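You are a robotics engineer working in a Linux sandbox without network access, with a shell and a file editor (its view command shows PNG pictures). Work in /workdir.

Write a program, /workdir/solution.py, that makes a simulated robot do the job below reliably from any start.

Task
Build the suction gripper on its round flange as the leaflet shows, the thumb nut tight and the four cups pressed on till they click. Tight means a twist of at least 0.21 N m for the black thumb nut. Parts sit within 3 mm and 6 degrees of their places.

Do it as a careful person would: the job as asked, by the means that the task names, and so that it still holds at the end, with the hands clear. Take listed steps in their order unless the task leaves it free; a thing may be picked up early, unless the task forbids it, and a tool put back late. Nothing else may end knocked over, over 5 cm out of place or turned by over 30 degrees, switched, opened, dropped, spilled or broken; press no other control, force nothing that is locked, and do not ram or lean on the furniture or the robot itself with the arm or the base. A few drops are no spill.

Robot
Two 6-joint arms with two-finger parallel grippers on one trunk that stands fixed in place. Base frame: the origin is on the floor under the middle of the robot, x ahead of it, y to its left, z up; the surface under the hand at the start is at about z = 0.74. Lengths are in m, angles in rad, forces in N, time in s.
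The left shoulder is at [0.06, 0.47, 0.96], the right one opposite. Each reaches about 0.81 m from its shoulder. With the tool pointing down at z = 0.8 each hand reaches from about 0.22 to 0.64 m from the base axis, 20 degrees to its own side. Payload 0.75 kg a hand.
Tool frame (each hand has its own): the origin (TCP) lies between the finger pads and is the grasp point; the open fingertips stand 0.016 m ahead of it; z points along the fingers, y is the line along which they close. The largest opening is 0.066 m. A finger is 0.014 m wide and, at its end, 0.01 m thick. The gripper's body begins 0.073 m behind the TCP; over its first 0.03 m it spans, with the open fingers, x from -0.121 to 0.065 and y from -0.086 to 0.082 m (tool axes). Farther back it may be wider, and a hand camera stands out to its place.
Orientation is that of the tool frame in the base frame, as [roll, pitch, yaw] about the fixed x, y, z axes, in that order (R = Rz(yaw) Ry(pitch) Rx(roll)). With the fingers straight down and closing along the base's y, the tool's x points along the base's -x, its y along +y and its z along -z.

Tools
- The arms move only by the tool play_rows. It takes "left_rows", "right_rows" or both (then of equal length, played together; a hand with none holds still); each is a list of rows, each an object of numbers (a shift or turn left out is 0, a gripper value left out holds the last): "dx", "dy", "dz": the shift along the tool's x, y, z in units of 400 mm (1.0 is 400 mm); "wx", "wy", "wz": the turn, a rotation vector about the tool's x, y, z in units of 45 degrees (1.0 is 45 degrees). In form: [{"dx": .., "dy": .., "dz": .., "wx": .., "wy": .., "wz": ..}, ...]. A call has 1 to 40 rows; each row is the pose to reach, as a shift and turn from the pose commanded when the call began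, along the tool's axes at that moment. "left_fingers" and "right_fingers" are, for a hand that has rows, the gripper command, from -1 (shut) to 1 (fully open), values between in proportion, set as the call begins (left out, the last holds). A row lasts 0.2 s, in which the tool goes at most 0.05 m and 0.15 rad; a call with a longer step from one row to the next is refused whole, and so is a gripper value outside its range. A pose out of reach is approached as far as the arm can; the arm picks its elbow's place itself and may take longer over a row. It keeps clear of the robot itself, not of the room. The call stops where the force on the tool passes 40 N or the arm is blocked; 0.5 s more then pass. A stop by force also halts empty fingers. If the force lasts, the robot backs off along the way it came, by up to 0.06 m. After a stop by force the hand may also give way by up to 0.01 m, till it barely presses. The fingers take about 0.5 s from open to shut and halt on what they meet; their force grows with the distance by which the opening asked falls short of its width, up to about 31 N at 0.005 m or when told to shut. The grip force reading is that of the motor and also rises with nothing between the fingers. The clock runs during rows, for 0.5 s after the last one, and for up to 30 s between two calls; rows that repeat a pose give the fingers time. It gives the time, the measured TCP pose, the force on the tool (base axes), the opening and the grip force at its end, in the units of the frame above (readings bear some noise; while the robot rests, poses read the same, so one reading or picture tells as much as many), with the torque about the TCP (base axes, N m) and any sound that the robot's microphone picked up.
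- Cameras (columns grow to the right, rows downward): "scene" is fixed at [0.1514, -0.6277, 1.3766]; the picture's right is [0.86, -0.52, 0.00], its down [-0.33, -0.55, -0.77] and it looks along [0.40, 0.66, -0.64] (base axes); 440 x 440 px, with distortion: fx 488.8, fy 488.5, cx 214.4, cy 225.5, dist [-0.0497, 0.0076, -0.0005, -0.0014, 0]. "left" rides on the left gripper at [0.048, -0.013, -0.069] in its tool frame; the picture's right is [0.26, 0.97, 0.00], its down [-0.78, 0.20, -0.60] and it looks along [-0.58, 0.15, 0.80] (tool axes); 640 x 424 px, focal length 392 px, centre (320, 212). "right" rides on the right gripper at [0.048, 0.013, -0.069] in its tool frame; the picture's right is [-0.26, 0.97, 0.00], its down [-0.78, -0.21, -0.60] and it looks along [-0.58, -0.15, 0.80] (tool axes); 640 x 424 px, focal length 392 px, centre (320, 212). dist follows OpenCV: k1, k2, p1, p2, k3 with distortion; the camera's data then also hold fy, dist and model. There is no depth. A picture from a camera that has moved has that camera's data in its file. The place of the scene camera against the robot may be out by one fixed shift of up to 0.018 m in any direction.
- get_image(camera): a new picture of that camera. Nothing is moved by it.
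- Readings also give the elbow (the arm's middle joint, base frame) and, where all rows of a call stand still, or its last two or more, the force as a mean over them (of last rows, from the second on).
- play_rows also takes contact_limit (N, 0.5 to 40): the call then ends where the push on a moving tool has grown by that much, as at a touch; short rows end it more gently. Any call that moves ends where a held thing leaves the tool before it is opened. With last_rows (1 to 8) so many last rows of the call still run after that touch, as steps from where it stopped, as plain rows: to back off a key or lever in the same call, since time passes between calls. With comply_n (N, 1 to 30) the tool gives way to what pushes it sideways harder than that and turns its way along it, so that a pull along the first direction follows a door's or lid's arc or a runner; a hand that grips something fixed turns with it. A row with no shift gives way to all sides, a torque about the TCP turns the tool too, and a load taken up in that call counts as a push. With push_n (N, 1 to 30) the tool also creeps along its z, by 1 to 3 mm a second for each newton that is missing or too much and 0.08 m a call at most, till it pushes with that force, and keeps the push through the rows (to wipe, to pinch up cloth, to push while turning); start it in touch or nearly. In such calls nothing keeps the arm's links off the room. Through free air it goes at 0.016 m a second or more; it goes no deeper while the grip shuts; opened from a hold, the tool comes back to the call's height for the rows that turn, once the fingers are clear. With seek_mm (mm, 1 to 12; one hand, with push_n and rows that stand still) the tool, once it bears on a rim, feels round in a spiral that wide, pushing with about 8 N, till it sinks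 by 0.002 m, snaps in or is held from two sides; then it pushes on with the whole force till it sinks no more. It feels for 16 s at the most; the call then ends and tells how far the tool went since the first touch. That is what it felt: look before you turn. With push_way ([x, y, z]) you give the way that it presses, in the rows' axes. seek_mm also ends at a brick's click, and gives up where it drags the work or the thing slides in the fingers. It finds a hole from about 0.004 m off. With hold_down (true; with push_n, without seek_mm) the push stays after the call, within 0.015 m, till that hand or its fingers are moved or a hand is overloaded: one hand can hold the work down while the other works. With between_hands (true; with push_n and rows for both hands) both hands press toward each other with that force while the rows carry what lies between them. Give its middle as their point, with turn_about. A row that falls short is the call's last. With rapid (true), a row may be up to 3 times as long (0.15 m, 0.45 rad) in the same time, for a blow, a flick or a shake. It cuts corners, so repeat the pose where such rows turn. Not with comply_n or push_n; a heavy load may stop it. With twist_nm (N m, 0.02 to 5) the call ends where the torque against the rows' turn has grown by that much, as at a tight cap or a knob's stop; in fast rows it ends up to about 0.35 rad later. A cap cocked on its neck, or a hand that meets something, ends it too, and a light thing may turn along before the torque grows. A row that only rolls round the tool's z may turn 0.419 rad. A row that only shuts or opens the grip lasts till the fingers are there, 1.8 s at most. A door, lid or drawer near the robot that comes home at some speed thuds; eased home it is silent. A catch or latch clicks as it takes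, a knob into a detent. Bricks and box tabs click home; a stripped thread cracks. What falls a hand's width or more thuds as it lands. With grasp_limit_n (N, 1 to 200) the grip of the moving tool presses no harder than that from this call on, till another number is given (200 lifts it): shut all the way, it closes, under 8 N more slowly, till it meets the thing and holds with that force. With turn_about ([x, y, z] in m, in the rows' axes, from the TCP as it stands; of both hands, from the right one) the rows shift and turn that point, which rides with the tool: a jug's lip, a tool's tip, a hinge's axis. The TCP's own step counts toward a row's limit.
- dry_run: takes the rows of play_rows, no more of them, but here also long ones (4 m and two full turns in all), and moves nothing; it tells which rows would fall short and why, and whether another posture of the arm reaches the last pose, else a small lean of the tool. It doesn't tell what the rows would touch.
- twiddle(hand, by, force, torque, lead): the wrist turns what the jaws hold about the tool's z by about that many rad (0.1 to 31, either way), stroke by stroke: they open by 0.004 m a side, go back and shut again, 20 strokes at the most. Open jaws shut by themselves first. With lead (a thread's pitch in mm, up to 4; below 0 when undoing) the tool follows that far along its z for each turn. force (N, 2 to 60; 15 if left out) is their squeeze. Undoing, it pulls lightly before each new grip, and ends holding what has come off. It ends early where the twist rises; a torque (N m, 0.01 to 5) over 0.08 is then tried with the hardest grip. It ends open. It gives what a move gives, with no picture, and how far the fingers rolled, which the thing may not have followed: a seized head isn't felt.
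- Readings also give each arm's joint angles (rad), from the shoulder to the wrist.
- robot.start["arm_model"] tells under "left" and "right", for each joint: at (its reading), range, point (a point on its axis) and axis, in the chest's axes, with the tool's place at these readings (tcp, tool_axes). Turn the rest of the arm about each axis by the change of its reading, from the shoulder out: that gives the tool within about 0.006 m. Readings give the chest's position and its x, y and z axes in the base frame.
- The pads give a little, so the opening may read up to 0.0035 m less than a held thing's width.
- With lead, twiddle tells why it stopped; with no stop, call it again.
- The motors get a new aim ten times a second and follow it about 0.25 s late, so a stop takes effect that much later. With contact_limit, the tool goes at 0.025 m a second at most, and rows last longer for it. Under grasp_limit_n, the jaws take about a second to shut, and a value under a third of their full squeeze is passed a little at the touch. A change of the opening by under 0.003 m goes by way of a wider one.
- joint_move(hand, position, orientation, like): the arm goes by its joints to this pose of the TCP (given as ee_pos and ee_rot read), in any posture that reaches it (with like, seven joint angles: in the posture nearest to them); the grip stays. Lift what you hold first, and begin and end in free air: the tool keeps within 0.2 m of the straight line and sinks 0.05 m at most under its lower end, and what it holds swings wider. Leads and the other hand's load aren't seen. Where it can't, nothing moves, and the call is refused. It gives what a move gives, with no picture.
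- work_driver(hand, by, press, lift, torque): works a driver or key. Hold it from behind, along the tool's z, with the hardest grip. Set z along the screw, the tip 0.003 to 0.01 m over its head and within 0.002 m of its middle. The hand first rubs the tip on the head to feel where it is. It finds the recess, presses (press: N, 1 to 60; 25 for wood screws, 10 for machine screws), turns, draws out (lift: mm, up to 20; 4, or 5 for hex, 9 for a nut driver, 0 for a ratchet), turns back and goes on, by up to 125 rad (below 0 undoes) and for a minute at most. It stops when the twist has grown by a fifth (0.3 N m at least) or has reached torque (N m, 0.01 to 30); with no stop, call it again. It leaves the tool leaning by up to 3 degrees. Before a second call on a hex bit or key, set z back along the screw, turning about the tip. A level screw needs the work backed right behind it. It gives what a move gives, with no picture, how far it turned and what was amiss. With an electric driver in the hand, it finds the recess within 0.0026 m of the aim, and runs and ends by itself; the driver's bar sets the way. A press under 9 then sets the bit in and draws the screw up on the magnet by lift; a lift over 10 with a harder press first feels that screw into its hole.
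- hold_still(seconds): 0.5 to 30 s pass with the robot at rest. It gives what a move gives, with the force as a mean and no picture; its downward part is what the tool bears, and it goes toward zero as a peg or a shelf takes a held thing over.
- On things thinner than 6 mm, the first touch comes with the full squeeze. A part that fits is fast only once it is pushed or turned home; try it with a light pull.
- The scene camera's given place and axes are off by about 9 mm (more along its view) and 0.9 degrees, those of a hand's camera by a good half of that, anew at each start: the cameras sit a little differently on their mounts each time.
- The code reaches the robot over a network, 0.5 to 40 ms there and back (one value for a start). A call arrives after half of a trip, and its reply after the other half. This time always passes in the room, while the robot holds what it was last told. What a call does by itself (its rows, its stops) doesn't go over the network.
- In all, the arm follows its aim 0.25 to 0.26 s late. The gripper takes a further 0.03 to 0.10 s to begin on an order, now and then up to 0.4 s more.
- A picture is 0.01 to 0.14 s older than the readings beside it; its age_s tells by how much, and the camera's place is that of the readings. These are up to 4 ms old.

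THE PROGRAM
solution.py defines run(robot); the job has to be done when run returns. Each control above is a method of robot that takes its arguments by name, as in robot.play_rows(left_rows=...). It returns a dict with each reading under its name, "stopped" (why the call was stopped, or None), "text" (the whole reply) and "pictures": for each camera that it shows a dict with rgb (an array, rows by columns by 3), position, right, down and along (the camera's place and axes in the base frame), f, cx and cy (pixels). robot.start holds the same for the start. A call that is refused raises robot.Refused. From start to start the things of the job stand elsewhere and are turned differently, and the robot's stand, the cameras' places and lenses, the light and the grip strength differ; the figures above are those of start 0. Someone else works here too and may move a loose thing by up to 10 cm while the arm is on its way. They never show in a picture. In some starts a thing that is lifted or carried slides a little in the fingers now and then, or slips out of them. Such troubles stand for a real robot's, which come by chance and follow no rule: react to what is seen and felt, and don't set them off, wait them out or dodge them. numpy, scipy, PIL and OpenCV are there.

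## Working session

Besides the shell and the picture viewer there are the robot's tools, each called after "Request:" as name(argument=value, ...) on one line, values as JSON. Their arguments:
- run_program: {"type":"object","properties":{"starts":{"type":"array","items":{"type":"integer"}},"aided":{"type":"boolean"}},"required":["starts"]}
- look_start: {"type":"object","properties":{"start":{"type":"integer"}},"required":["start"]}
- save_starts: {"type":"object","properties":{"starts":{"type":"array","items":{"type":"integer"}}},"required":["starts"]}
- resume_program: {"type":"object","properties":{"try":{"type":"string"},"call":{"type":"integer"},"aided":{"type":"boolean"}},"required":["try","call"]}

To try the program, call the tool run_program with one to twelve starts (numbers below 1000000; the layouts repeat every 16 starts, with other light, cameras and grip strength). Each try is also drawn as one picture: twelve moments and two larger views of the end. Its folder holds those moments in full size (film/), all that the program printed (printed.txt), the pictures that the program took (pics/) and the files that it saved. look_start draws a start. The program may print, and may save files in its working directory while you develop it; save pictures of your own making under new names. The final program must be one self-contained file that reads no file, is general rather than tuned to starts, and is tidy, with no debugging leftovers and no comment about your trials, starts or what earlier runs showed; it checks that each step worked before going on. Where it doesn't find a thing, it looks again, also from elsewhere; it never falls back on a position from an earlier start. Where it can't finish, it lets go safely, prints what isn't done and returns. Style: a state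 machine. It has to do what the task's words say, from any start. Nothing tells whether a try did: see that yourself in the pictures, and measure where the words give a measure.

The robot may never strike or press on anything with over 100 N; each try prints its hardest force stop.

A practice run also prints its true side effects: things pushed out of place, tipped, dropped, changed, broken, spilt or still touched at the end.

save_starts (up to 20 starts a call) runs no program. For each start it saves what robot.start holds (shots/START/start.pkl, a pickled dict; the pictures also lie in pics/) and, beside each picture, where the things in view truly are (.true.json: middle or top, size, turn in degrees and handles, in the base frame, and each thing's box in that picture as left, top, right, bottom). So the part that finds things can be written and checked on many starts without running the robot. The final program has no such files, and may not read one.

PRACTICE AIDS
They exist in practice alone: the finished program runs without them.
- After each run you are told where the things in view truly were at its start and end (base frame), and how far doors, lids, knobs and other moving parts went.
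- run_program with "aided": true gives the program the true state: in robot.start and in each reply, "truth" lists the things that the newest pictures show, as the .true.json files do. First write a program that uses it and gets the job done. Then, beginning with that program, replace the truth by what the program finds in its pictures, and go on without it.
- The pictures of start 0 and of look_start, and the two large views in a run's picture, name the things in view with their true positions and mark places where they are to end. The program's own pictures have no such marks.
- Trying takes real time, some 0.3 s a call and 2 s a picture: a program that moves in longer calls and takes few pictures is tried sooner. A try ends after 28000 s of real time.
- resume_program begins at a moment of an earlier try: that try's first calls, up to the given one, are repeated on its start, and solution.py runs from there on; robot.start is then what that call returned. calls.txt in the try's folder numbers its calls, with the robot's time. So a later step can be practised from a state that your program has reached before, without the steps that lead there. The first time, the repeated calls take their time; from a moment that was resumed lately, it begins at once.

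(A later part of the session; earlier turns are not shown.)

```bash
cd /workdir; sed -n 300,325p src/k_job.py; cat src/g_scene.py
```

```text
            if distance < 60 and norm(thing.middle - before) < 1.5:
                return self.grasp if self.errand.grasp else self.shove
        return self.choose

    def lower(self, T, steps, way):
        """Brings the hand down to T along that way, in steps that take up its errors, or till it meets something.

        Returns how far it is short.
        """
        arm = self.arm
        for distance in steps + (0, 0, 0):
            if not arm.move(shifted(T, -distance * way), pace=8):
                return math.inf
            log('    down', distance, err(arm, shifted(T, -distance * way)), 'fz %.1f' % arm.force[2])  # dev
            short = gap(arm.tool, T)[:3] @ way
            if short < 1 or short > distance + 1 and arm.force[2] + arm.load > PRESSING:
                break
        return short

    def grasp(self):
        arm, thing, take, grasp = self.arm, self.thing, self.errand.take, self.errand.grasp
        if self.lower(take.tool, (10, 3), take.tool[:3, 2]) < grasp.give:
            arm.grip(0)
            log('  shut', err(arm, take.tool), state(arm))  # dev
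            if grasp.fits(arm.opening):
                planned, found = inv(take.tool) @ thing.pose, inv(arm.tool) @ thing.pose


# ---------------------------------------------------------------- the things on the table

STANDING = np.array([20, 20, 0.3, 0.004, 0.004, 0.5])     # how far a fit may move a thing that stands on its level
LYING = np.array([20, 20, 1, 0.06, 0.06, 0.5])
ANY_WAY = np.array([20, 20, 10, 0.4, 0.4, 0.5])
SEATED = np.array([0.4, 0.4, 1.5, 0.01, 0.01, 0.01])
IN_HAND = np.array([0.7, 0.3, 1.2, 0.01, 0.08, 0.01])     # in the tool's axes
ROCKING = np.array([0.7, 0.3, 1.2, 0.05, 0.08, 0.01])     # for a cup, which the fingers hold by its thin lip
VIEW_SPREAD = np.r_[0.3, 0.3, 0.3, np.full(3, deg(0.06))]
SHAPE_SPREAD = np.r_[0.15, 0.15, 0.15, 0.006, 0.006, 0.003]
SURE = 0.42     # the support that a thing needs to count as found
STILL_THERE = 0.3       # and to count as seen again where it was
FEW = 90        # edge points, too few to tell by
PERCHES = (0.0, 9.6, 25.0, 42.0, 46.0, 57.3, 68.0, 78.0)    # heights at which a thing can be by the flange or on it
SLAB_EDGE, SLAB_HEIGHT = 196.0, 96.0    # of the robot's stand


def grid(reach, step):
    steps = np.arange(-(reach // step), reach // step + 1) * step
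    return np.array([(x, y, 0.0) for x in steps for y in steps if math.hypot(x, y) <= reach * 1.1])


def softened(H, b, spread):
    """Normal equations, weakened by an error of that spread which all their data share."""
    K = np.linalg.inv(np.eye(len(b)) + H * spread ** 2)
    return K @ H, K @ b


def support(thing, views, others, offsets=np.zeros((1, 3)), blur=0.7):
    """For each offset of the thing, how well the views bear it out; 1 at the most."""
    total = np.zeros((2, len(offsets)))
    for view in views:
        for member in thing.group:
            total += view.support(member, others, offsets, blur)
    return total[0] / (total[1] + 12)


def shown(thing, view, others, offsets=np.zeros((1, 3))):
    """For each offset of the thing, how many of its edge points the view has in sight."""
    return sum(view.support(member, others, offsets, 0.7)[1] for member in thing.group)


def fit(thing, views, others, spread, reaches=(7, 5, 3, 2, 2), axes=np.eye(3), pivot=(0, 0, 0)):
    """Moves the thing till its edges lie on those of the pictures.

    The spread tells how far it may shift along those axes and turn about that point of it.
    """
    at, axes = pose(None, pivot), np.kron(np.eye(2), axes)
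    start = thing.pose @ at
    for reach in reaches:
        here = thing.pose @ at
        H = axes @ np.diag(spread ** -2.0) @ axes.T
        b = H @ gap(start, here)
        for view in views:
            for member in thing.group:
                match = view.match(view.facing(member, others), member.pose, reach)
                dH, db = softened(*view.equations(match, member.pose, reach / 4), SHAPE_SPREAD * 2)
                A = carry(here[:3, 3], member.pose[:3, 3])
                H, b = H + A.T @ dH @ A, b + A.T @ db
        thing.put(nudged(here, -np.linalg.solve(H, b)) @ inv(at))


def snap_to(thing, views, others, offsets, turns):
    """Puts the thing at the best of these offsets and turns; the smaller ones win a near tie."""
    start, best = thing.pose, (-1.0, thing.pose)
    for turn in turns:
        thing.put(nudged(start, np.r_[0, 0, 0, turn]))
        scores = support(thing, views, others, offsets, 2.0) * (1 - 0.3 * min(norm(turn), 0.2))
        scores *= 1 - 0.15 * np.minimum(norm(offsets, axis=1) / 12, 1)
        best = max(best, (scores.max(), shifted(thing.pose, offsets[scores.argmax()])), key=lambda pair: pair[0])
    thing.put(best[1])


def refit(thing, views, others, slides, spread, margin, axes=np.eye(3), pivot=(0, 0, 0), tilts=np.zeros((1, 3))):
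    """Fits the thing from where it is and from the likeliest slides and tilts, which have to do better by the margin.

    Returns the pose that the best fit began from.
    """
    start, at, guesses, fits = thing.pose, pose(None, pivot), [], []
    for tilt in tilts:
        thing.put(nudged(start @ at, np.r_[0, 0, 0, axes @ tilt]) @ inv(at))
        scores = support(thing, views, others, slides @ axes.T, 2.0) / (1 + slides[:, 0] ** 2 / 30)
        guesses.append((scores.max(), shifted(thing.pose, axes @ slides[scores.argmax()])))
    for guess in [start] + [T for _, T in sorted(guesses, key=lambda pair: -pair[0])[:5]]:
        thing.put(guess)
        fit(thing, views, others, spread, axes=axes, pivot=pivot)
        fits.append((support(thing, views, others)[0] - margin * (guess is not start), thing.pose, guess))
    log('    refit', ' '.join('%.2f' % f[0] for f in fits))  # dev
    _, best, guess = max(fits, key=lambda entry: entry[0])
    thing.put(best)
    return guess


def freedom(thing, if_tipped):
    """The spread for a fit. A pin that lies flat is kept on its level, as its glint would lead the fit astray."""
    flat = thing.kind == "pin" and abs(thing.pose[2, 2]) < 0.1
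    return if_tipped if thing.tipped and not flat else STANDING


def attitudes(kind, tips):
    """The rotations worth trying for a thing that is tipped by one of these angles."""
    shape = SHAPES[kind]
    for tip in tips:
        if shape.period:
            step = 7.0 / shape.radius if tip == 0 else deg(15)
            leans = [np.eye(3)] if tip == 0 else [rot_x(deg(tip)), rot_y(deg(tip))]
            turns = np.arange(0, shape.period if tip in (0, 180) else 2 * math.pi, step)
        else:
            leans = [rot_x(deg(tip))]
            turns = [0.0] if tip in (0, 180) else np.arange(0, 2 * math.pi, deg(20))
        yield from (rot_z(turn) @ lean for turn in turns for lean in leans)


def resting(kind, R, xy, level):
    """The pose with this rotation whose middle is over xy and whose lowest point is on the level."""
    shape = SHAPES[kind]
    return pose(R, np.r_[xy - (R @ shape.middle)[:2], level - (shape.skin @ R[2]).min()])


class Scene:
    """What is known of the table: the things on it, where it is free, and the arms' errors."""

    def __init__(self, arms):
        self.arms = arms
        self.things = []
        self.open = np.ones(CHART_SIZE[::-1], bool)     # the cells of the chart where parts can be
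        self.heights = np.zeros(CHART_SIZE[::-1])       # of what stands around the work place
        self.glaring = []       # spots where a thing didn't show from close by

    def all(self, kind):
        return [thing for thing in self.things if thing.kind == kind]

    def missing(self):
        return [kind for kind, looks in KINDS.items() if len(self.all(kind)) < looks.count]

    def floor(self, points, margin=2.5):
        """The height of the table under the points, or of the board where that lies within the margin."""
        levels = np.full(len(points), TABLE)
        for board in self.all("board"):
            x, y = np.abs(apply(inv(board.pose), points)[:, :2].T)
            levels += 8 * ((x < 100 + margin) & (y < 60 + margin))
        return levels

    def level(self, xy):
        return self.floor(np.r_[xy, 0][None], 0.5)[0]

    def room(self, points, ignored=()):
        """How far the points keep from the things and from what stands around; the floor doesn't count."""
        cells = np.clip(np.rint((points[:, :2] - CHART_FROM) / CELL), 0, np.array(CHART_SIZE) - 1).astype(int)
        heights = self.heights[cells[:, 1], cells[:, 0]]
        best = np.min((points[:, 2] - TABLE - heights)[heights > 0] / 2, initial=20.0)
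        things = [thing for thing in self.things if thing not in ignored]
        middles = np.array([thing.middle for thing in things]).reshape(-1, 3)
        apart = (points ** 2).sum(1) - 2 * middles @ points.T + (middles ** 2).sum(1)[:, None]
        for thing, middle, squares in zip(things, middles, apart):
            near = squares < (thing.shape.size + best) ** 2
            if not thing.tipped:
                near &= points[:, 2] < middle[2] + thing.shape.height / 2 + best
            if best > 0 and near.any():
                best = min(best, thing.distance(points[near], thing.kind == "board").min())
        return best

    def study(self, views):
        """Calibrates the arms and finds the things, from the views of a first look round."""
        self.things, self.heights = [], np.zeros_like(self.heights)
        for view in views:
            view.slip = np.zeros(6)
        for arm in self.arms.values():
            own = [view for view in views if view.side == arm.side]
            arm.find_white(own)
            arm.find_mount(own)
        self.align_roughly(views)
        self.map_table(views)
        for kind in ("board", "flange", "frame", "gasket", "cup"):
            self.search(kind, views, rough=True)
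        self.calibrate(views)
        self.things = []
        self.map_table(views)
        for kind in KINDS:
            self.search(kind, views)
        self.calibrate(views, (3, 2, 2))
        self.map_heights(views)

    # calibration

    def adjust(self, H, b):
        """Adds what is known of the arms beforehand to the normal equations, solves them and corrects the arms."""
        spans = {side: slice(17 * k, 17 * k + 17) for k, side in enumerate(self.arms)}
        for side, arm in self.arms.items():
            H[spans[side], spans[side]] += arm.certainty
            b[spans[side]] += arm.certainty @ (arm.errors - arm.expected)
        step = -np.linalg.solve(H, b)
        for side, arm in self.arms.items():
            arm.errors = arm.errors + step[spans[side]]
        return step[34:]

    def camera_slopes(self, view, size):
        J, first = np.zeros((6, size)), 17 * list(self.arms).index(view.side)
        J[:, first:first + 17] = self.arms[view.side].sensitivity(view.joints)
        return J

    def place(self, views):
        for view in views:
            self.arms[view.side].place(view)

    def align_roughly(self, views):
        """Corrects the arms till like patches of colour in different views fall on the same spots."""
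        self.place(views)
        blobs = [(view, kind, uv) for view in views for kind in KINDS if kind != "board" for uv in view.blobs(kind)]
        pairs = [(i, j) for i, a in enumerate(blobs) for j, b in enumerate(blobs[:i])
                 if a[1] == b[1] and a[0] is not b[0]]
        for scale in (40, 30, 20, 14, 10, 7, 5, 4):
            slopes = {view: self.camera_slopes(view, 34) for view in views}
            spots, Js = [], []
            for view, kind, uv in blobs:
                spots.append(view.on_level(uv, TABLE + KINDS[kind].level))
                ray = spots[-1] - view.eye
                Js.append(np.c_[np.eye(2), -ray[:2] / ray[2]] @ carry(view.eye, spots[-1])[:3] @ slopes[view])
            H, b = np.zeros((34, 34)), np.zeros(34)
            for i, j in pairs:
                error, J = (spots[i] - spots[j])[:2], Js[i] - Js[j]
                weight = 1 / (1 + error @ error / scale ** 2) ** 2 / (scale * 2 * KINDS[blobs[i][1]].count)
                H, b = H + weight * J.T @ J, b + weight * J.T @ error
            self.adjust(H, b)
            self.place(views)

    def calibrate(self, views, reaches=(8, 6, 4, 3, 2)):
        """Fits the arms' errors, the things and the views together to the edges."""
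        size = 34 + 6 * (len(self.things) + len(views))
        for reach in reaches:
            H, b = np.zeros((size, size)), np.zeros(size)
            spans = {item: slice(34 + 6 * k, 40 + 6 * k) for k, item in enumerate(self.things + views)}
            for thing in self.things:
                H[spans[thing], spans[thing]] += np.diag(freedom(thing, ANY_WAY) ** -2.0)
                if not thing.tipped:
                    error = np.r_[0, 0, thing.pose[2, 3] - self.level_of(thing), np.cross(UP, thing.pose[:3, 2])]
                    b[spans[thing]] += error / STANDING ** 2
            for view in views:
                H[spans[view], spans[view]] += np.diag(VIEW_SPREAD ** -2)
                b[spans[view]] += view.slip / VIEW_SPREAD ** 2
                camera = self.camera_slopes(view, size)
                camera[:, spans[view]] = np.eye(6)
                for thing in filter(view.sees, self.things):
                    match = view.match(view.facing(thing, self.things), thing.pose, reach)
                    dH, db = softened(*view.equations(match, thing.pose, reach / 4), SHAPE_SPREAD)
                    J = -carry(view.eye, thing.pose[:3, 3]) @ camera
                    J[:, spans[thing]] = np.eye(6)
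                    H, b = H + J.T @ dH @ J, b + J.T @ db
            steps = self.adjust(H, b).reshape(-1, 6)
            for thing, step in zip(self.things, steps):
                thing.pose = nudged(thing.pose, step)
            for view, step in zip(views, steps[len(self.things):]):
                view.slip = view.slip + step
            self.place(views)

    def level_of(self, thing):
        return TABLE if thing.kind == "board" else self.level(thing.pose[:2, 3])

    # finding

    def chart(self, views, colour, z, known=(), unseen=0.0):
        """For each cell, the share of the views that show the colour there, leaving out known things."""
        total = np.zeros(CHART_SIZE[::-1] + (2,), np.float32)
        for view in views:
            clear = ~view.blind & ~view.silhouettes(known, 3)
            total += view.from_above(np.dstack([clear & view.coloured(colour), clear]), z)
        return (total[..., 0] + 0.1 * unseen) / (total[..., 1] + 0.1)

    def map_table(self, views):
        """Wide stretches without any mat are the leaflet, the floor or someone else's place."""
        other = (self.chart(views, "mat", TABLE) < 0.25).astype(np.uint8)
        wide = cv2.morphologyEx(other, cv2.MORPH_OPEN, np.ones((71, 71), np.uint8))
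        for _ in range(6):
            wide = cv2.dilate(wide, np.ones((5, 5), np.uint8)) & other
        self.open = cv2.dilate(wide, np.ones((5, 5), np.uint8)) == 0

    def map_heights(self, views):
        """The leaflet rises from its front edge, and what isn't mat to the far sides is someone else's."""
        behind = np.maximum.accumulate(~self.open & (CHART_X > 540), axis=1)
        heights = np.minimum(np.cumsum(behind, axis=1) * CELL * math.tan(deg(60)), 280)
        strange = (self.chart(views, "mat", TABLE, self.things, 1.0) < 0.25) & (np.abs(CHART_Y) > 450)[:, None]
        heights = np.maximum(heights, 70 * cv2.morphologyEx(strange.astype(np.uint8), cv2.MORPH_OPEN, np.ones((5, 5))))
        self.heights = cv2.dilate(heights, np.ones((5, 5)))
        self.heights[:, CHART_X < SLAB_EDGE] = SLAB_HEIGHT

    def track(self, thing, views, reach=12.0, turn=0.15):
        """Finds a thing again near where it was. Returns whether it is there."""
        start = thing.pose
        step = 5 / thing.shape.radius if thing.shape.period or thing.tipped else 1.0
        turns = UP * np.arange(-(turn // step), turn // step + 1)[:, None] * step
        snap_to(thing, views, self.things, grid(reach, 1.5 + reach / 50), turns)
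        fit(thing, views, self.things, freedom(thing, LYING))
        faint = any(norm(thing.middle - spot) < 3 for spot in self.glaring)
        if support(thing, views, self.things)[0] < STILL_THERE / (2 if faint else 1):
            thing.put(start)
            return False
        return True

    def follow_up(self, thing, views, reach=12.0, turn=0.15):
        """Like track, for a thing that has to show clearly."""
        start = thing.pose
        if self.track(thing, views, reach, turn) and support(thing, views, self.things)[0] > SURE:
            return True
        thing.put(start)
        return False

    def regain(self, thing, views):
        """Finds a thing again with all that is on it, even if it has slid or turned far. Returns whether it did."""
        start, top = thing.pose, max(thing.group, key=lambda member: member.shape.radius)
        if self.follow_up(thing, views) and support(thing, views, self.things)[0] > 0.6:
            return True
        thing.put(start)
        middle = top.middle[:2]
        for xy in [middle] + self.spots(top.kind, views, 3, top.pose[2, 3] - TABLE, thing.group):
            thing.put(shifted(start, np.r_[xy - middle, 0]))
            if self.follow_up(thing, views, 16, math.pi):
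                return True
        thing.put(start)
        return False

    def review(self, views):
        """Follows up the things that the views show to have moved, and forgets those that are gone."""
        riders = [rider for thing in self.things for rider in thing.riders]
        for thing in [thing for thing in self.things if thing not in riders]:
            if sum(shown(thing, view, self.things)[0] for view in views) < FEW:
                continue
            if thing.kind == "flange":
                self.regain(thing, views)
            elif support(thing, views, self.things)[0] < STILL_THERE and not self.track(thing, views):
                log('   gone', thing.kind)  # dev
                self.things.remove(thing)

    def fit_frame(self, views):
        """The mounted frame has some play on the pins."""
        for frame in self.all("flange")[0].riders:
            if frame.kind == "frame":
                fit(frame, views, self.things, STANDING, (3, 2, 2))

    def height_over(self, thing, views, most):
        """How far the thing is above where it is thought to be; infinite if it isn't seen there at all."""
        start = thing.pose
        refit(thing, views, self.things, UP * np.arange(2.0, most)[:, None], SEATED, 0.05)
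        height, seen = thing.pose[2, 3] - start[2, 3], support(thing, views, self.things)[0] > STILL_THERE
        log('    height', gap(start, thing.pose), 'sup %.2f' % support(thing, views, self.things)[0])  # dev
        return height if seen else math.inf

    def spots(self, kind, views, most, height=0.0, ignored=()):
        """The likeliest places for a thing of that kind at that height, by its colour."""
        looks = KINDS[kind]
        known = [thing for thing in self.things if (thing.kind != "board" or kind == "rest") and thing not in ignored]
        radius = math.sqrt(looks.area / math.pi) / CELL
        likely = np.zeros(CHART_SIZE[::-1], np.float32)
        for level in (looks.level, looks.level + 8, 7) if kind == "pin" else (looks.level,):
            chart = self.chart(views, looks.colour, TABLE + height + level, known)
            patch = cv2.GaussianBlur(chart * self.open, (0, 0), 0.7 * radius)
            likely = np.maximum(likely, patch - cv2.GaussianBlur(chart, (0, 0), 1.6 * radius + 2))
        aside = np.maximum(np.abs(CHART_Y)[:, None] - 430, CHART_X - 630)
        likely *= (self.open & (self.heights < 15)) * np.interp(aside, (0, 20, 80, 90), (1, 0.5, 0.5, 0))
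        found = []
        while len(found) < most and likely.max() > 0.04:
            found.append(cv2.minMaxLoc(likely)[3])
            cv2.circle(likely, found[-1], int(1.5 * radius + 2), 0, -1)
        return [CHART_FROM + CELL * np.array(cell) for cell in found]

    def try_at(self, kind, xy, views, tips, blur=0.7, perch=0.0):
        """The thing of that kind near xy that the views bear out best, and its support."""
        shape, level = SHAPES[kind], perch + (TABLE if kind == "board" or perch else self.level(xy))
        offsets = grid(5 + (shape.radius if tips == (0,) else shape.size) / 4, 1.5 + shape.radius / 40)
        guesses = [Thing(kind, resting(kind, R, xy, level), R[2, 2] < 1 or perch > 0) for R in attitudes(kind, tips)]
        views = sorted((v for v in views if v.sees(guesses[0])), key=lambda v: norm(v.eye - guesses[0].middle))[:6]
        scores = [support(guess, views[:4], self.things, offsets, 2.0) for guess in guesses]
        best = (None, -1.0)
        for k in np.argsort([-score.max() for score in scores])[:2 if tips == (0,) else 5]:
            guess = guesses[k]
            guess.pose = shifted(guess.pose, offsets[scores[k].argmax()])
            fit(guess, views, self.things, freedom(guess, ANY_WAY))
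            if self.has_room_for(guess):
                best = max(best, (guess, support(guess, views, self.things, blur=blur)[0]), key=lambda pair: pair[1])
        return best

    def has_room_for(self, thing):
        """Whether the thing lies neither in another nor in the table."""
        core = apply(thing.pose, 0.6 * thing.shape.skin[::3] + 0.4 * thing.shape.middle)
        crowds = any((other.distance(core) <= 0).mean() > 0.2 for other in self.things if other.kind != "board")
        return not crowds and thing.skin[:, 2].min() > TABLE - 3

    def search(self, kind, views, rough=False):
        """Looks for the missing things of that kind, upright ones first, and adds those that it finds."""
        looks = KINDS[kind]
        while len(self.all(kind)) < looks.count:
            before = len(self.things)
            spots = self.spots(kind, views, looks.count - len(self.all(kind)) + (0 if rough else 5))
            found = []
            for xy in spots:
                found.append(self.try_at(kind, xy, views, (0,), 2.0 if rough else 0.7))
                self.admit(found[-1:], 0.2 if rough else looks.clear)
                if len(self.all(kind)) == looks.count:
                    return
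            if len(self.things) > before:
                continue
            for xy in spots[:3] if looks.tips and not rough else ():
                thing, score = self.try_at(kind, xy, views, looks.tips)
                found.append((thing, score - looks.doubt))
                if found[-1][1] > looks.clear:
                    break
            if not self.admit(found, SURE):
                return

    def search_flange(self, kind, views):
        """Looks for a missing part by the flange and on it, where it is half hidden or off the table."""
        flange, looks, found = self.all("flange")[0], KINDS[kind], []
        unlike = [member for member in flange.group if KINDS[member.kind].colour != looks.colour]
        for perch in PERCHES:
            spots = self.spots(kind, views, 3, perch, unlike)
            trials = [(xy, (0, 15, 90) + looks.tips) for xy in spots if norm(xy - flange.middle[:2]) < 110]
            if looks.colour == "metal":
                spots = flange.middle + grid(72, 12) + UP * (TABLE + perch - flange.middle[2])
                under, over = (np.min([part.distance(spots + k * UP) for part in flange.group], 0) for k in (-1, 1))
                trials += [(xy, (0, 90) if kind == "pin" else (0, 15)) for xy in spots[(under < 2) & (over > 0), :2]]
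            found += [self.try_at(kind, xy, views, tips, perch=perch) for xy, tips in trials]
        for thing, score in sorted(found, key=lambda pair: -pair[1])[:4]:  # dev
            log('    on flange', kind, thing.middle.round(), '%.2f' % score, 'lean %.0f' % math.degrees(lean_of(thing.pose))) if thing else 0  # dev
        self.admit(found, SURE)

    def admit(self, found, needed):
        """Adds the best of the things found, if its support is enough. Returns whether it was."""
        thing, score = max(found, key=lambda pair: pair[1], default=(None, 0.0))
        if score >= needed:
            self.things.append(thing)
        return score >= needed
```

```bash
cd /workdir; sed -n 1,270p src/h_plan.py
```

```text
# ---------------------------------------------------------------- grasps and where they fit


def patch(x0, x1, y0, y1, z, spacing):
    xs, ys = (np.linspace(a, b, 2 + int((b - a) / spacing)) for a, b in ((x0, x1), (y0, y1)))
    return np.array([(x, y, z) for x in xs for y in ys])


def finger_section(z):
    """The bounds of a finger in x and y at that z. Its end takes up 14 by 10 mm, which is more than shows of it."""
    x0, x1, y0, y1 = (np.interp(z, (-58, 16.2), ends) for ends in ((-28.4, -1.6), (23, 7), (7.4, 0), (34.7, 2)))
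    return min(x0, -7), x1, y0, max(y1, 10)


FINGER_POINTS = np.vstack([patch(*finger_section(z), z, 5 + (16 - z) / 6)
                           for z in (16.2, 12, 7, 1, -6, -14, -24, -35, -46, -58)])
BODY_POINTS = np.vstack([patch(-121, 65, -86, 86, -73, 16), outline(-121, 65, -86, 86, -103, 25)[:, :3],
                         patch(28, 66, -36, 36, -57, 14)] + [ring(0, 0, z, 55, 25)[:, :3] for z in (-150, -200, -240)])
FARTHEST_WRIST = 594.0
LEAST_ROOM = 1.5
SHOVE = 40.0
STANDOFF = 30.0     # how much farther off than before a grasp the hand looks before a shove
LIFTS_WITHIN = 535.0        # the leverage up to which a shoulder can raise the flange
FLANGE_WEIGHT = 5.2
EASY, HARD = 7.0, 20.0      # costs: of an errand that needs no second thought, and of one that is a last resort


def hand_points(opening):
    return np.vstack([*both_fingers(FINGER_POINTS, opening), BODY_POINTS])


@dataclass(eq=False)
class Grasp:
    hold: np.ndarray    # the thing's pose in the tool frame
    spot: tuple         # the point of it that is between the pads
    width: float
    cost: float         # what speaks against it
    exact: bool         # whether the thing can be mounted in this grasp
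    give: float         # by how much the fingers may stop short

    def fits(self, opening):
        return -3.5 < opening - self.width < 1.5


def grasps(spot, pad, width, slants, steepest, cost=0.0, turn=0.0, give=2.0, low=False):
    """Grasps with a spot of the thing at the pad point, the hand slanting by these angles about its closing line.

    For a low thing the pad point changes over to the corner of the pad that the slant brings down.
    """
    found = []
    for slant in slants:
        R = rot_z(turn) @ rot_y(deg(slant)) @ DOWN
        point = np.array(pad) * (-1 if low and (0 < slant < 50 or slant < -50) else 1, 1, 1)
        found.append(Grasp(inv(pose(R, spot - R @ point)), spot, width, cost, abs(slant) <= steepest, give))
    return found


SLANTS = np.arange(-60, 61, 7.5)
GRASPS = {
    "pin": grasps((0, 0, 20.5), (3.3, 0, 13.7), 7.8, SLANTS, 53, give=3.2)
    + grasps((0, 0, 15), (3.3, 0, 13.7), 7.8, (-90, -70, 70, 90), -1, 1.0),
    "gasket": [grasp for x in (0, -14, 14, -29, 29) for grasp in
               grasps((x, 0, 1.5), (4, 0, 15.5), 33.6, SLANTS[2:-2], 23 - abs(x), abs(x) / 15, give=2.5, low=True)],
    "frame": [grasp for x in (0, -18, 18) for grasp in
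              grasps((x, 0, 6), (3.3, 0, 13), 31.8, SLANTS[2:-2], 15 - abs(x), abs(x) / 12, low=True)]
    + [grasp for y in (-36, -28, 28, 36) for grasp in
       grasps((55, y, 6), (3.3, 0, 13), 19.8, SLANTS[2:-2], -1, abs(y) / 10, deg(90), low=True)],
    "washer": grasps((0, 0, 1.5), (4.5, 0, 15.5), 24, SLANTS[2:-2], 23, give=2.5, low=True),
    "nut": grasps((0, 0, 7.5), (3, 0, 12), 31.6, SLANTS, 30, low=True)
    + grasps((0, 0, 9), (3, 0, 12), 31.6, np.r_[67.5:293:7.5], -1, 1.0),
    "cup": grasps((0, 0, 27), (2, 0, -1), 31, SLANTS, 38, give=8.0)
    + grasps((0, 0, 6), (3.3, 0, 13), 16.7, np.r_[120:241:7.5], -1, 1.0),
    "flange": grasps((0, 0, 28), (2, 0, 6), 39.8, SLANTS[2:-2], -1)
    + [grasp for turn in range(0, 180, 30) for z in (62, 69) for grasp in
       grasps((0, 0, z), (3.3, 0, 11), 7.4, SLANTS[2:-2:2], -1, z / 15, deg(turn))],
}
BY_THE_NUT = [grasp for turn in range(0, 180, 30) for grasp in
              grasps((0, 0, 70), (3, 0, 12), 31.6, SLANTS[4:-4:2], -1, 0.0, deg(turn))]
SCREWING = grasps((0, 0, 10), (0, 0, 12), 31.6, [0], 0)[0]      # the nut is on the axis that the hand rolls about
BOTH_WAYS_UP = ("pin", "gasket", "washer")
ON_ITS_SIDE = {"pin": deg(90), "nut": deg(98), "cup": deg(100)}     # how far a thing is tilted to be laid down
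ALL_ROUND = np.arange(0, 2 * math.pi, deg(15))
UPRIGHT = [rot_z(turn) for turn in ALL_ROUND]
ASLANT = [R @ rot_y(deg(tilt)) for R in UPRIGHT for tilt in (-35, 35)]      # from which a nut drops upright


def ways_to_leave(thing):
    """Choices of rotations to put the thing down in. One that lies may take several moves to be stood up."""
    choices, lean = [UPRIGHT], lean_of(thing.pose)
    if thing.kind in ON_ITS_SIDE and lean > deg(50):
        choices += [[rot_z(turn + half) @ rot_y(sign * ON_ITS_SIDE[thing.kind]) for half in (0, math.pi)
                     for sign in (-1, 1)] for turn in ALL_ROUND[:12:3]]
        choices += [[R @ DOWN for R in UPRIGHT]] if lean > deg(120) else [ASLANT] * (thing.kind == "nut")
    return choices


def spins(kind):
    """The turns about its own axis that leave a thing looking the same."""
    return (0, math.pi) if SHAPES[kind].period else ALL_ROUND


def flipped(kind):
    return pose(rot_y(math.pi), 2 * SHAPES[kind].middle)


def likenesses(thing):
    """All poses in which the thing would look as it does."""
    T = thing.pose
    if not thing.shape.period:
        T = T @ pose(rot_z(math.atan2(T[2, 1], T[2, 0])))   # one of the spins is to have a level y
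    ways = [T, T @ flipped(thing.kind)] if thing.kind in BOTH_WAYS_UP else [T]
    return [way @ pose(rot_z(spin)) for way in ways if len(ways) == 1 or way[2, 2] > -0.3 for spin in spins(thing.kind)]


def backed(T, distance):
    return shifted(T, -distance * T[:3, 2])


def wrist_of(arm, T):
    return T[:3, 3] - WRIST_TO_TCP * T[:3, 2] - SHOULDER[arm.side] - arm.errors[:3]


def strain(arm, T):
    """What speaks against a pose of the hand: its lean, a stretched arm, joints near their limits."""
    lean, reach = math.pi - lean_of(T), norm(wrist_of(arm, T))
    if lean > deg(56) or reach > FARTHEST_WRIST:
        return math.inf
    slack = arm.slack(T)
    if slack < 0.1:
        return math.inf
    return (lean / deg(22)) ** 2 + (max(reach - 530, 0) / 25) ** 2 + 4 * max(0.6 - slack, 0) ** 2


def drawn_in(arm, T, reach, farthest_x=math.inf):
    """The pose, brought nearer to the shoulder till the wrist is within that reach."""
    T = shifted(T, (min(farthest_x - T[0, 3], 0), 0, 0))
    while norm(wrist_of(arm, T)) > reach and norm(wrist_of(arm, T)[:2]) > 100:
        T = shifted(T, -3 * unit(wrist_of(arm, T) * (1, 1, 0)))
    return T


def leverage(arm, T):
    """A measure of the torque that the hand and its load put on the shoulder."""
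    return 0.7 * norm(wrist_of(arm, T)[:2]) + 0.3 * reach_of(arm, T[:2, 3])


def reach_of(arm, xy):
    return norm(xy - SHOULDER[arm.side][:2], axis=-1)


@dataclass
class Stance:
    """Poses of the hand and the thing, how far the fingers are to open there, and what speaks against it."""
    cost: float = math.inf
    tool: np.ndarray = None
    thing: np.ndarray = None
    opening: float = 0.0


@dataclass(eq=False)
class Seat:
    """Where a part belongs on the flange or the frame."""
    kind: str
    base: str
    place: tuple
    entry: float        # how far above its seat the part meets the hole, stud or barb
    enough: float       # how near to its seat it has to be brought before it is let go
    rests: float = 2.5  # and how near it has to lie afterwards
    part: Thing = None
    fast: bool = False  # whether the part is done with: seated, clicked on or tightened


def leaflet():
    return ([Seat("pin", "flange", (x, 0, 28), 14, 7) for x in (-HOLE_X, HOLE_X)]
            + [Seat("gasket", "flange", (0, 0, 42), 32, 8), Seat("frame", "flange", (0, 0, 46), 28, 5),
               Seat("washer", "flange", (0, 0, 58), 16, 9), Seat("nut", "flange", (0, 0, 62), 12, 9.5, 10.5)]
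            + [Seat("cup", "frame", (x, y, 25.2), 11, 4, 7) for x, y in BARBS])


@dataclass
class Errand:
    """A thing to be taken to its seat or to a spot on the table, or only dragged; without a grasp it is shoved."""
    cost: float = math.inf
    arm: Arm = None
    thing: Thing = None
    grasp: Grasp = None
    take: Stance = None
    seat: Seat = None
    spot: np.ndarray = None
    attitudes: list = None      # the rotations that the thing may be given there
    left: np.ndarray = None     # and its pose as planned
    shift: np.ndarray = None    # by which it is dragged or shoved


def cheapest(options):
    return min(options, key=lambda option: option.cost)


@contextmanager
def supposing(thing, T):
    """Puts the thing at that pose for a while, in thought."""
    start = thing.pose
    thing.put(T)
    yield
    thing.put(start)


class Planner:
    """Finds errands, and poses for them that are in reach and keep clear of everything."""

    def __init__(self, scene):
        self.scene = scene
        self.arms = list(scene.arms.values())
        self.tried = []     # poses of the hand that were of no avail

    def seat_pose(self, seat):
        base = self.scene.all(seat.base)[0].pose
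        return pose(rot_z(heading(base[:3, 0])), apply(base, seat.place))

    # stances

    def over_floor(self, T, opening):
        """The pose, drawn back as far as it takes to keep the fingertips off the floor; and how far that is."""
        points = apply(T, np.vstack(both_fingers(FINGER_POINTS, opening)))
        short = max((self.scene.floor(points) + 0.7 - points[:, 2]).max(), 0) / -T[2, 2]
        return backed(T, short), short

    def crowding(self, T, opening, ignored=()):
        """What speaks against the hand being at T and backing away from there."""
        points = apply(T, hand_points(opening))
        body = points[-len(BODY_POINTS):]
        room = min(self.scene.room(np.vstack([points - back * T[:3, 2] for back in (0, 25, 55)]), ignored),
                   (body[:, 2] - self.scene.floor(body)).min() - 4)
        again = sum(3 * (opening > 0) + 4 * (norm(gap(T, old)[3:]) < 0.3)
                    for old in self.tried if norm(T[:3, 3] - old[:3, 3]) < 25)
        return math.inf if room < LEAST_ROOM else max(9 - room, 0) ** 2 / 10 + again

    def stance(self, arm, grasp, poses, bound, ignored=(), clear_by=0.0):
        """The best way to hold a thing in one of these poses, if one costs less than the bound."""
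        best, tools = Stance(bound), [T @ inv(grasp.hold) for T in poses]
        for cost, k in sorted((strain(arm, T), k) for k, T in enumerate(tools)):
            for spare, back in ((16, 0), (10, 0), (6, 0), (10, 1.2)):
                if cost >= best.cost:
                    break
                opening = min(grasp.width + spare, WIDEST)
                T, short = self.over_floor(backed(tools[k], back), opening)
                short += back
                if short <= grasp.give:
                    crowding = self.crowding(shifted(T, UP * clear_by), opening, ignored)
                    best = cheapest([best, Stance(cost + short / 3 + back + crowding, T, poses[k], opening)])
        return best if best.tool is not None else Stance()

    def taking(self, arm, thing, grasp, bound=math.inf):
        return self.stance(arm, grasp, likenesses(thing), bound)

    def mounting(self, arm, thing, grasp, seat, bound=math.inf):
        poses = [self.seat_pose(seat) @ pose(rot_z(spin)) for spin in spins(seat.kind)]
        return self.stance(arm, grasp, poses, bound, thing.group, 7.0)

    def leaving(self, arm, thing, grasp, xy, rotations, bound=math.inf):
        return self.stance(arm, grasp, [resting(thing.kind, R, xy, TABLE) for R in rotations], bound, thing.group)

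    def pressing(self, cup):
        """The errand that sets the shut fingertips on a cup."""
        top, errands = apply(cup.pose, UP * cup.shape.height), []
        for arm, lean, roll in product(self.arms, (0, 12, 24, 36), ALL_ROUND[::3]):
            R = arm.facing(top, deg(lean), roll)[:3, :3]
            T = pose(R, top - R @ TIP)
```

```bash
cd /workdir; sed -n 270,522p src/h_plan.py
```

```text
            T = pose(R, top - R @ TIP)
            errands.append(Errand(strain(arm, T) + self.crowding(T, 0, [cup]), arm, cup, None, Stance(0, T)))
        return cheapest(errands)

    def drags(self, thing, ways, farthest):
        """The shifts along those ways by which the thing can be dragged over the mat through free room."""
        shifts, skin = [np.zeros(3)], np.vstack([member.skin for member in thing.group])
        for way in ways:
            for shift in np.arange(10, farthest + 1, 5)[:, None] * way:
                if self.scene.room(skin + shift, thing.group) < 4 or self.scene.floor(skin + shift, 4).max() > TABLE:
                    break
                shifts.append(shift)
        return np.array(shifts)

    def drag_in(self, arm, thing, T):
        """The shift that brings a heavy thing, held from T, as near to lifting reach as may be."""
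        turns = np.radians([0, -20, 20, -40, 40, -60, 60]) if leverage(arm, T) > LIFTS_WITHIN else ()
        shifts = self.drags(thing, [rot_z(turn) @ -unit(wrist_of(arm, T) * (1, 1, 0)) for turn in turns], 70)
        return min(shifts, key=lambda shift: max(leverage(arm, shifted(T, shift)), LIFTS_WITHIN) + norm(shift) / 10)

    # errands

    def direct(self, things, seats, bound=math.inf):
        """The best errand that takes one of the things to one of the seats, if one costs less than the bound."""
        best = Errand(bound)
        for grasp in sorted((g for g in GRASPS[seats[0].kind] if g.exact), key=lambda g: g.hold[2, 2]):
            for arm in self.arms:
                takes = [self.taking(arm, thing, grasp, best.cost) for thing in things]
                take, thing = min(zip(takes, things), key=lambda pair: pair[0].cost)
                for seat in seats if take.cost < best.cost else ():
                    cost = take.cost + grasp.cost
                    cost += self.mounting(arm, thing, grasp, seat, best.cost - cost).cost
                    best = cheapest([best, Errand(cost, arm, thing, grasp, take, seat)])
        return best

    def to_spots(self, thing, arm, spots, costs, choices=(UPRIGHT,)):
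        """Errands that take the thing to a few of the best spots, each of which has its cost.

        There is one for each choice of the rotations that it may be given.
        """
        takes = [(self.taking(arm, thing, grasp), grasp) for grasp in GRASPS[thing.kind]]
        takes = [(take.cost + grasp.cost + self.heft(arm, thing, take), take, grasp) for take, grasp in takes]
        takes.sort(key=lambda entry: entry[0])
        costs = costs.copy()
        for _ in range(6):
            spot = spots[costs.argmin()]
            for rotations in choices:
                best = Errand()
                for cost, take, grasp in takes:
                    cost += costs.min()
                    if cost < best.cost:
                        leave = self.leaving(arm, thing, grasp, spot, rotations, best.cost - cost)
                        errand = Errand(cost + leave.cost, arm, thing, grasp, take, None, spot, rotations, leave.thing)
                        best = cheapest([best, errand])
                yield best
            costs[norm(spots - spot, axis=1) < 35] = math.inf

    def heft(self, arm, thing, take):
        """What speaks against lifting the thing from that stance."""
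        if thing.kind != "flange" or take.tool is None:
            return 0.0
        if any(rider.kind == "frame" for rider in thing.riders):
            return math.inf
        shift = self.drag_in(arm, thing, take.tool)
        beyond = leverage(arm, shifted(take.tool, shift)) - LIFTS_WITHIN
        return norm(shift) / 25 + max(beyond, 0) ** 2 / 40 if beyond < 25 else math.inf

    def ease(self, thing):
        """What it costs to pick the thing up at all; where it can't be, a figure that grows with its distance."""
        bound = HARD + max(min(reach_of(arm, thing.middle[:2]) for arm in self.arms) - 560, 0) / 5
        for grasp, arm in product(GRASPS[thing.kind], self.arms):
            bound = min(bound, grasp.cost + self.taking(arm, thing, grasp, bound - grasp.cost).cost)
        return bound

    def relay(self, thing, goals, onward):
        """The best errand that puts the thing down in the open, in reach of the arm that serves the goals.

        Its cost includes what onward() tells with the thing there.
        """
        spots, room = self.free_spots(thing)
        near = {arm: reach_of(arm, np.array(goals)).min() for arm in self.arms}
        builders = [arm for arm in self.arms if near[arm] <= max(min(near.values()), 550)]
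        costs = np.where(room > 8, np.maximum(45 - room, 0) ** 2 / 400, math.inf)
        costs += np.maximum(300 - spots[:, 0], 0) / 25
        costs += np.maximum(np.min([reach_of(arm, spots) for arm in builders], 0) - 520, 0) ** 2 / 2500
        costs += norm(spots - thing.middle[:2], axis=1) / 500
        costs += np.maximum(140 - norm(spots - self.scene.all("flange")[0].middle[:2], axis=1), 0) / 15
        errands = [errand for arm in self.arms for errand in self.to_spots(
            thing, arm, spots, costs + np.maximum(reach_of(arm, spots) - 520, 0) ** 2 / 2500, ways_to_leave(thing))
            if errand.arm]
        for errand in errands:
            if errand.attitudes is ASLANT:
                errand.left = pose(None, np.r_[errand.spot, TABLE])
        best, upside_down = Errand(), lean_of(thing.pose) > deg(120)
        for errand in sorted(errands, key=lambda errand: errand.cost + 6 * lean_of(errand.left))[:16]:
            if errand.cost < best.cost:
                lean = lean_of(errand.left)
                with supposing(thing, errand.left):
                    cost = errand.cost + (2.7 * lean ** 2 if upside_down and lean > 1 else onward())
                best = cheapest([best, replace(errand, cost=cost)])
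        return best

    def bring(self, thing, seats):
        """The best errand that stands the thing where it can be mounted from."""
        return self.relay(thing, [self.seat_pose(seat)[:2, 3] for seat in seats],
                          lambda: self.direct([thing], seats, HARD).cost)

    def make_room(self, thing):
        """The best errand that takes another part out of the way of the hand that is to fetch this one."""
        best, flange, now = Errand(), self.scene.all("flange")[0], self.ease(thing)
        for other in self.scene.things:
            loose = other.kind in GRASPS and other is not thing and other not in flange.riders
            if loose and norm(other.middle - thing.middle) < 170 + other.shape.radius:
                with supposing(other, shifted(other.pose, -1000 * UP)):
                    helps = self.ease(thing) < now - 4
                if helps:
                    best = cheapest([best, self.relay(other, [flange.middle[:2]], lambda: self.ease(thing))])
        return best

    def as_site(self, spots):
        """What speaks against building at each of these spots."""
        reach = np.min([reach_of(arm, spots) for arm in self.arms], 0)
        return np.maximum(280 - spots[:, 0], 0) / 10 + np.maximum(reach - 500, 0) ** 2 / 600

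    def move_flange(self, parts, urgency=1.0):
        """An errand that takes the flange to a better place for mounting the parts, if one is worth the trouble."""
        flange = self.scene.all("flange")[0]
        spots, room = self.free_spots(flange, flange.middle[:2])
        room += max(member.shape.radius for member in flange.group) - flange.shape.radius
        reaches = {arm: reach_of(arm, spots) for arm in self.arms}
        costs = self.as_site(spots) + np.maximum(45 - room, 0) ** 2 / 300 + norm(spots - spots[-1], axis=1) / 200
        for part in parts:
            fetcher = min(self.arms, key=lambda arm: reach_of(arm, part.middle[:2]))
            costs += np.clip((reaches[fetcher] - 530) / 60, 0, 1) * urgency * max((part.shape.radius / 25) ** 2, 0.8)
        worth = np.where((costs < costs[-1] - 2) & (room > 8), costs, math.inf)
        return cheapest(errand for arm in self.arms for errand in
                        self.to_spots(flange, arm, spots, worth + np.maximum(reaches[arm] - 560, 0) ** 2 / 900))

    def drag_flange(self, thing, seats):
        """The best errand that drags the flange to where it lets the thing be picked up or mounted."""
        best, flange = Errand(), self.scene.all("flange")[0]
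        holds = BY_THE_NUT if any(rider.kind == "nut" for rider in flange.riders) else GRASPS["flange"]
        takes = [(self.taking(arm, flange, grasp), arm, grasp) for arm, grasp in product(self.arms, holds)]
        take, arm, grasp = min(takes, key=lambda entry: entry[0].cost + entry[2].cost)
        shifts = self.drags(flange, [R[:, 0] for R in UPRIGHT[::2]] if take.tool is not None else [], 100)
        shifts = shifts[np.isin(np.rint(norm(shifts, axis=1)), (30, 60, 100))]
        costs = take.cost + self.as_site((flange.middle + shifts)[:, :2]) + norm(shifts, axis=1) / 100
        onward = self.relief(thing, seats)
        for cost, shift in sorted(zip(costs, shifts), key=lambda pair: pair[0]):
            T = shifted(take.tool, shift)
            cost += strain(arm, T) + self.crowding(T, take.opening, flange.group)
            if cost < best.cost:
                cost += onward(shifted(flange.pose, shift))
                best = cheapest([best, Errand(cost, arm, flange, grasp, take, shift=shift)])
        return best

    def fetch_flange(self, thing, seats):
        """The errand that takes the flange to the arm which can pick the thing up, if that helps."""
        errand = self.move_flange([thing], HARD)
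        return replace(errand, cost=errand.cost + self.relief(thing, seats)(errand.left)) if errand.arm else errand

    def relief(self, thing, seats):
        """A function of the flange's pose: what is then left of the trouble with the thing; infinite if most is."""
        stuck = self.ease(thing) > EASY

        def trouble():
            return self.ease(thing) if stuck else self.direct([thing], seats, HARD).cost

        def onward(T):
            with supposing(self.scene.all("flange")[0], T):
                return cost if (cost := trouble()) < enough else math.inf

        enough = min(trouble(), HARD) - 4
        return onward

    def shove(self, thing):
        """The best errand that pushes the thing with the shut fingers to where it is easier to pick up."""
        best, lies = Errand(), thing.pose[:3, :3]
        if self.ease(thing) < EASY:
            return best
        if thing.kind not in ("pin", "cup"):
            lies = turn_onto(lies[:, 2], UP * math.copysign(1, lies[2, 2])) @ lies
        for asides in ((0,), (-5, 5, -10, 10)):
            for way in (R[:, 0] for R in UPRIGHT):
                room = self.scene.room(np.vstack([thing.skin + way * k * SHOVE for k in (0.5, 0.75, 1)]), thing.group)
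                errand = self.behind(thing, way, asides, best.cost) if room > (2 if asides == (0,) else 0) else Errand()
                if errand.cost < best.cost:
                    end = (thing.middle + way * (SHOVE - 6))[:2]
                    with supposing(thing, resting(thing.kind, lies, end, self.scene.level(end))):
                        onward = self.ease(thing)
                    best = cheapest([best, replace(errand, cost=errand.cost + onward + max(20 - room, 0) / 3)])
            if best.arm:
                break
        return best

    def behind(self, thing, way, asides, bound):
        """The best shove of the thing along that way, if one costs less than the bound."""
        best, fingers = Errand(bound), np.vstack(both_fingers(FINGER_POINTS, 0))
        bottom, top = thing.skin[:, 2].min(), thing.skin[:, 2].max()
        heights = [height for height in (0, 10, 17, 27) if bottom + height < top - 2]
        for arm, lean, roll, height, aside in product(self.arms, (0, 15, 30, 38, 45), ALL_ROUND[::3], heights, asides):
            R = arm.facing(thing.middle, deg(lean), roll)[:3, :3]
            start = pose(R, np.r_[thing.middle[:2], bottom + height] + aside * np.cross(UP, way) - R @ TIP)
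            start, cost = self.over_floor(start, 0)[0], height / 10
            if cost + strain(arm, start) > best.cost or thing.distance(apply(start, fingers) + UP).min() > 0:
                continue
            while thing.distance(apply(start, fingers)).min() < 6:
                start = shifted(start, -2 * way)
            for T in (shifted(start, way * k * SHOVE) for k in (0, 0.5, 1)):
                if cost < best.cost:
                    cost += (strain(arm, T) + self.crowding(T, 0, thing.group) + self.over_floor(T, 0)[1] ** 2) / 3
            if cost < best.cost:
                cost += self.crowding(backed(start, STANDOFF + 25), WIDEST) / 3
            best = cheapest([best, Errand(cost, arm, thing, None, Stance(cost, start), shift=way * SHOVE)])
        return best if best.arm else Errand()

    # ways

    def way(self, arm, goal, clearance):
        """Poses that take the hand up, that far over what is on the table, and down to the goal."""
        start = arm.tool
        twist = gap(start, goal)
        if norm(twist[:2]) < 45 and norm(twist[3:]) < 0.3 and norm(twist[:2]) < 10 + abs(twist[2]):
            return [goal]
        line_of_flight = np.linspace(start[:2, 3], goal[:2, 3], 20)
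        tops = [thing.skin[:, 2].max() for thing in self.scene.things
                if norm(line_of_flight - thing.middle[:2], axis=1).min() < thing.shape.radius + 150]
        cruise, reach = max(tops + [TABLE + 45]) + clearance, 540 if arm.load else 570
        ends = [shifted(T, UP * max(cruise - T[2, 3], 0)) for T in (start, goal)]
        return [drawn_in(arm, ends[0], FARTHEST_WRIST), drawn_in(arm, ends[0], reach, 540),
                drawn_in(arm, ends[1], reach, 540), drawn_in(arm, ends[1], FARTHEST_WRIST), goal]

    def viewpoint(self, arm, target, roll, distance):
        """A pose from which the camera has the target just ahead of the fingers, as far as the arm allows."""
        poses = []
        for lean in (-15, 0, 15, 30):
            T = arm.facing(target, deg(lean), roll)
            T = shifted(T, target - apply(T @ arm.mount(), (0, -0.2 * distance, distance)))
            T[:3, 3] = np.clip(T[:3, 3], (260, -420, TABLE + 150), (540, 420, math.inf))
            poses.append(T)
        return drawn_in(arm, min(poses, key=lambda T: max(norm(wrist_of(arm, T)), 570)), 570)

    def free_spots(self, thing, *more):
        """Spots on the mat, and how far the thing would there be from the others."""
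        spots = np.array([(x, y) for x in np.arange(265, 530, 10.0) for y in np.arange(-380, 381, 10.0)] + list(more))
        free = cv2.distanceTransform((self.scene.open & (self.scene.heights == 0)).astype(np.uint8), cv2.DIST_L2, 3)
        cells = np.rint((spots - CHART_FROM) / CELL).astype(int)
        room = free[cells[:, 1], cells[:, 0]] * CELL
        for other in self.scene.things:
            if other not in thing.group:
                shadow = cv2.convexHull(other.skin[:, :2].astype(np.float32))
                room = np.minimum(room, [-cv2.pointPolygonTest(shadow, spot, True) for spot in spots.tolist()])
        return spots, room - max(member.shape.radius for member in thing.group)
```

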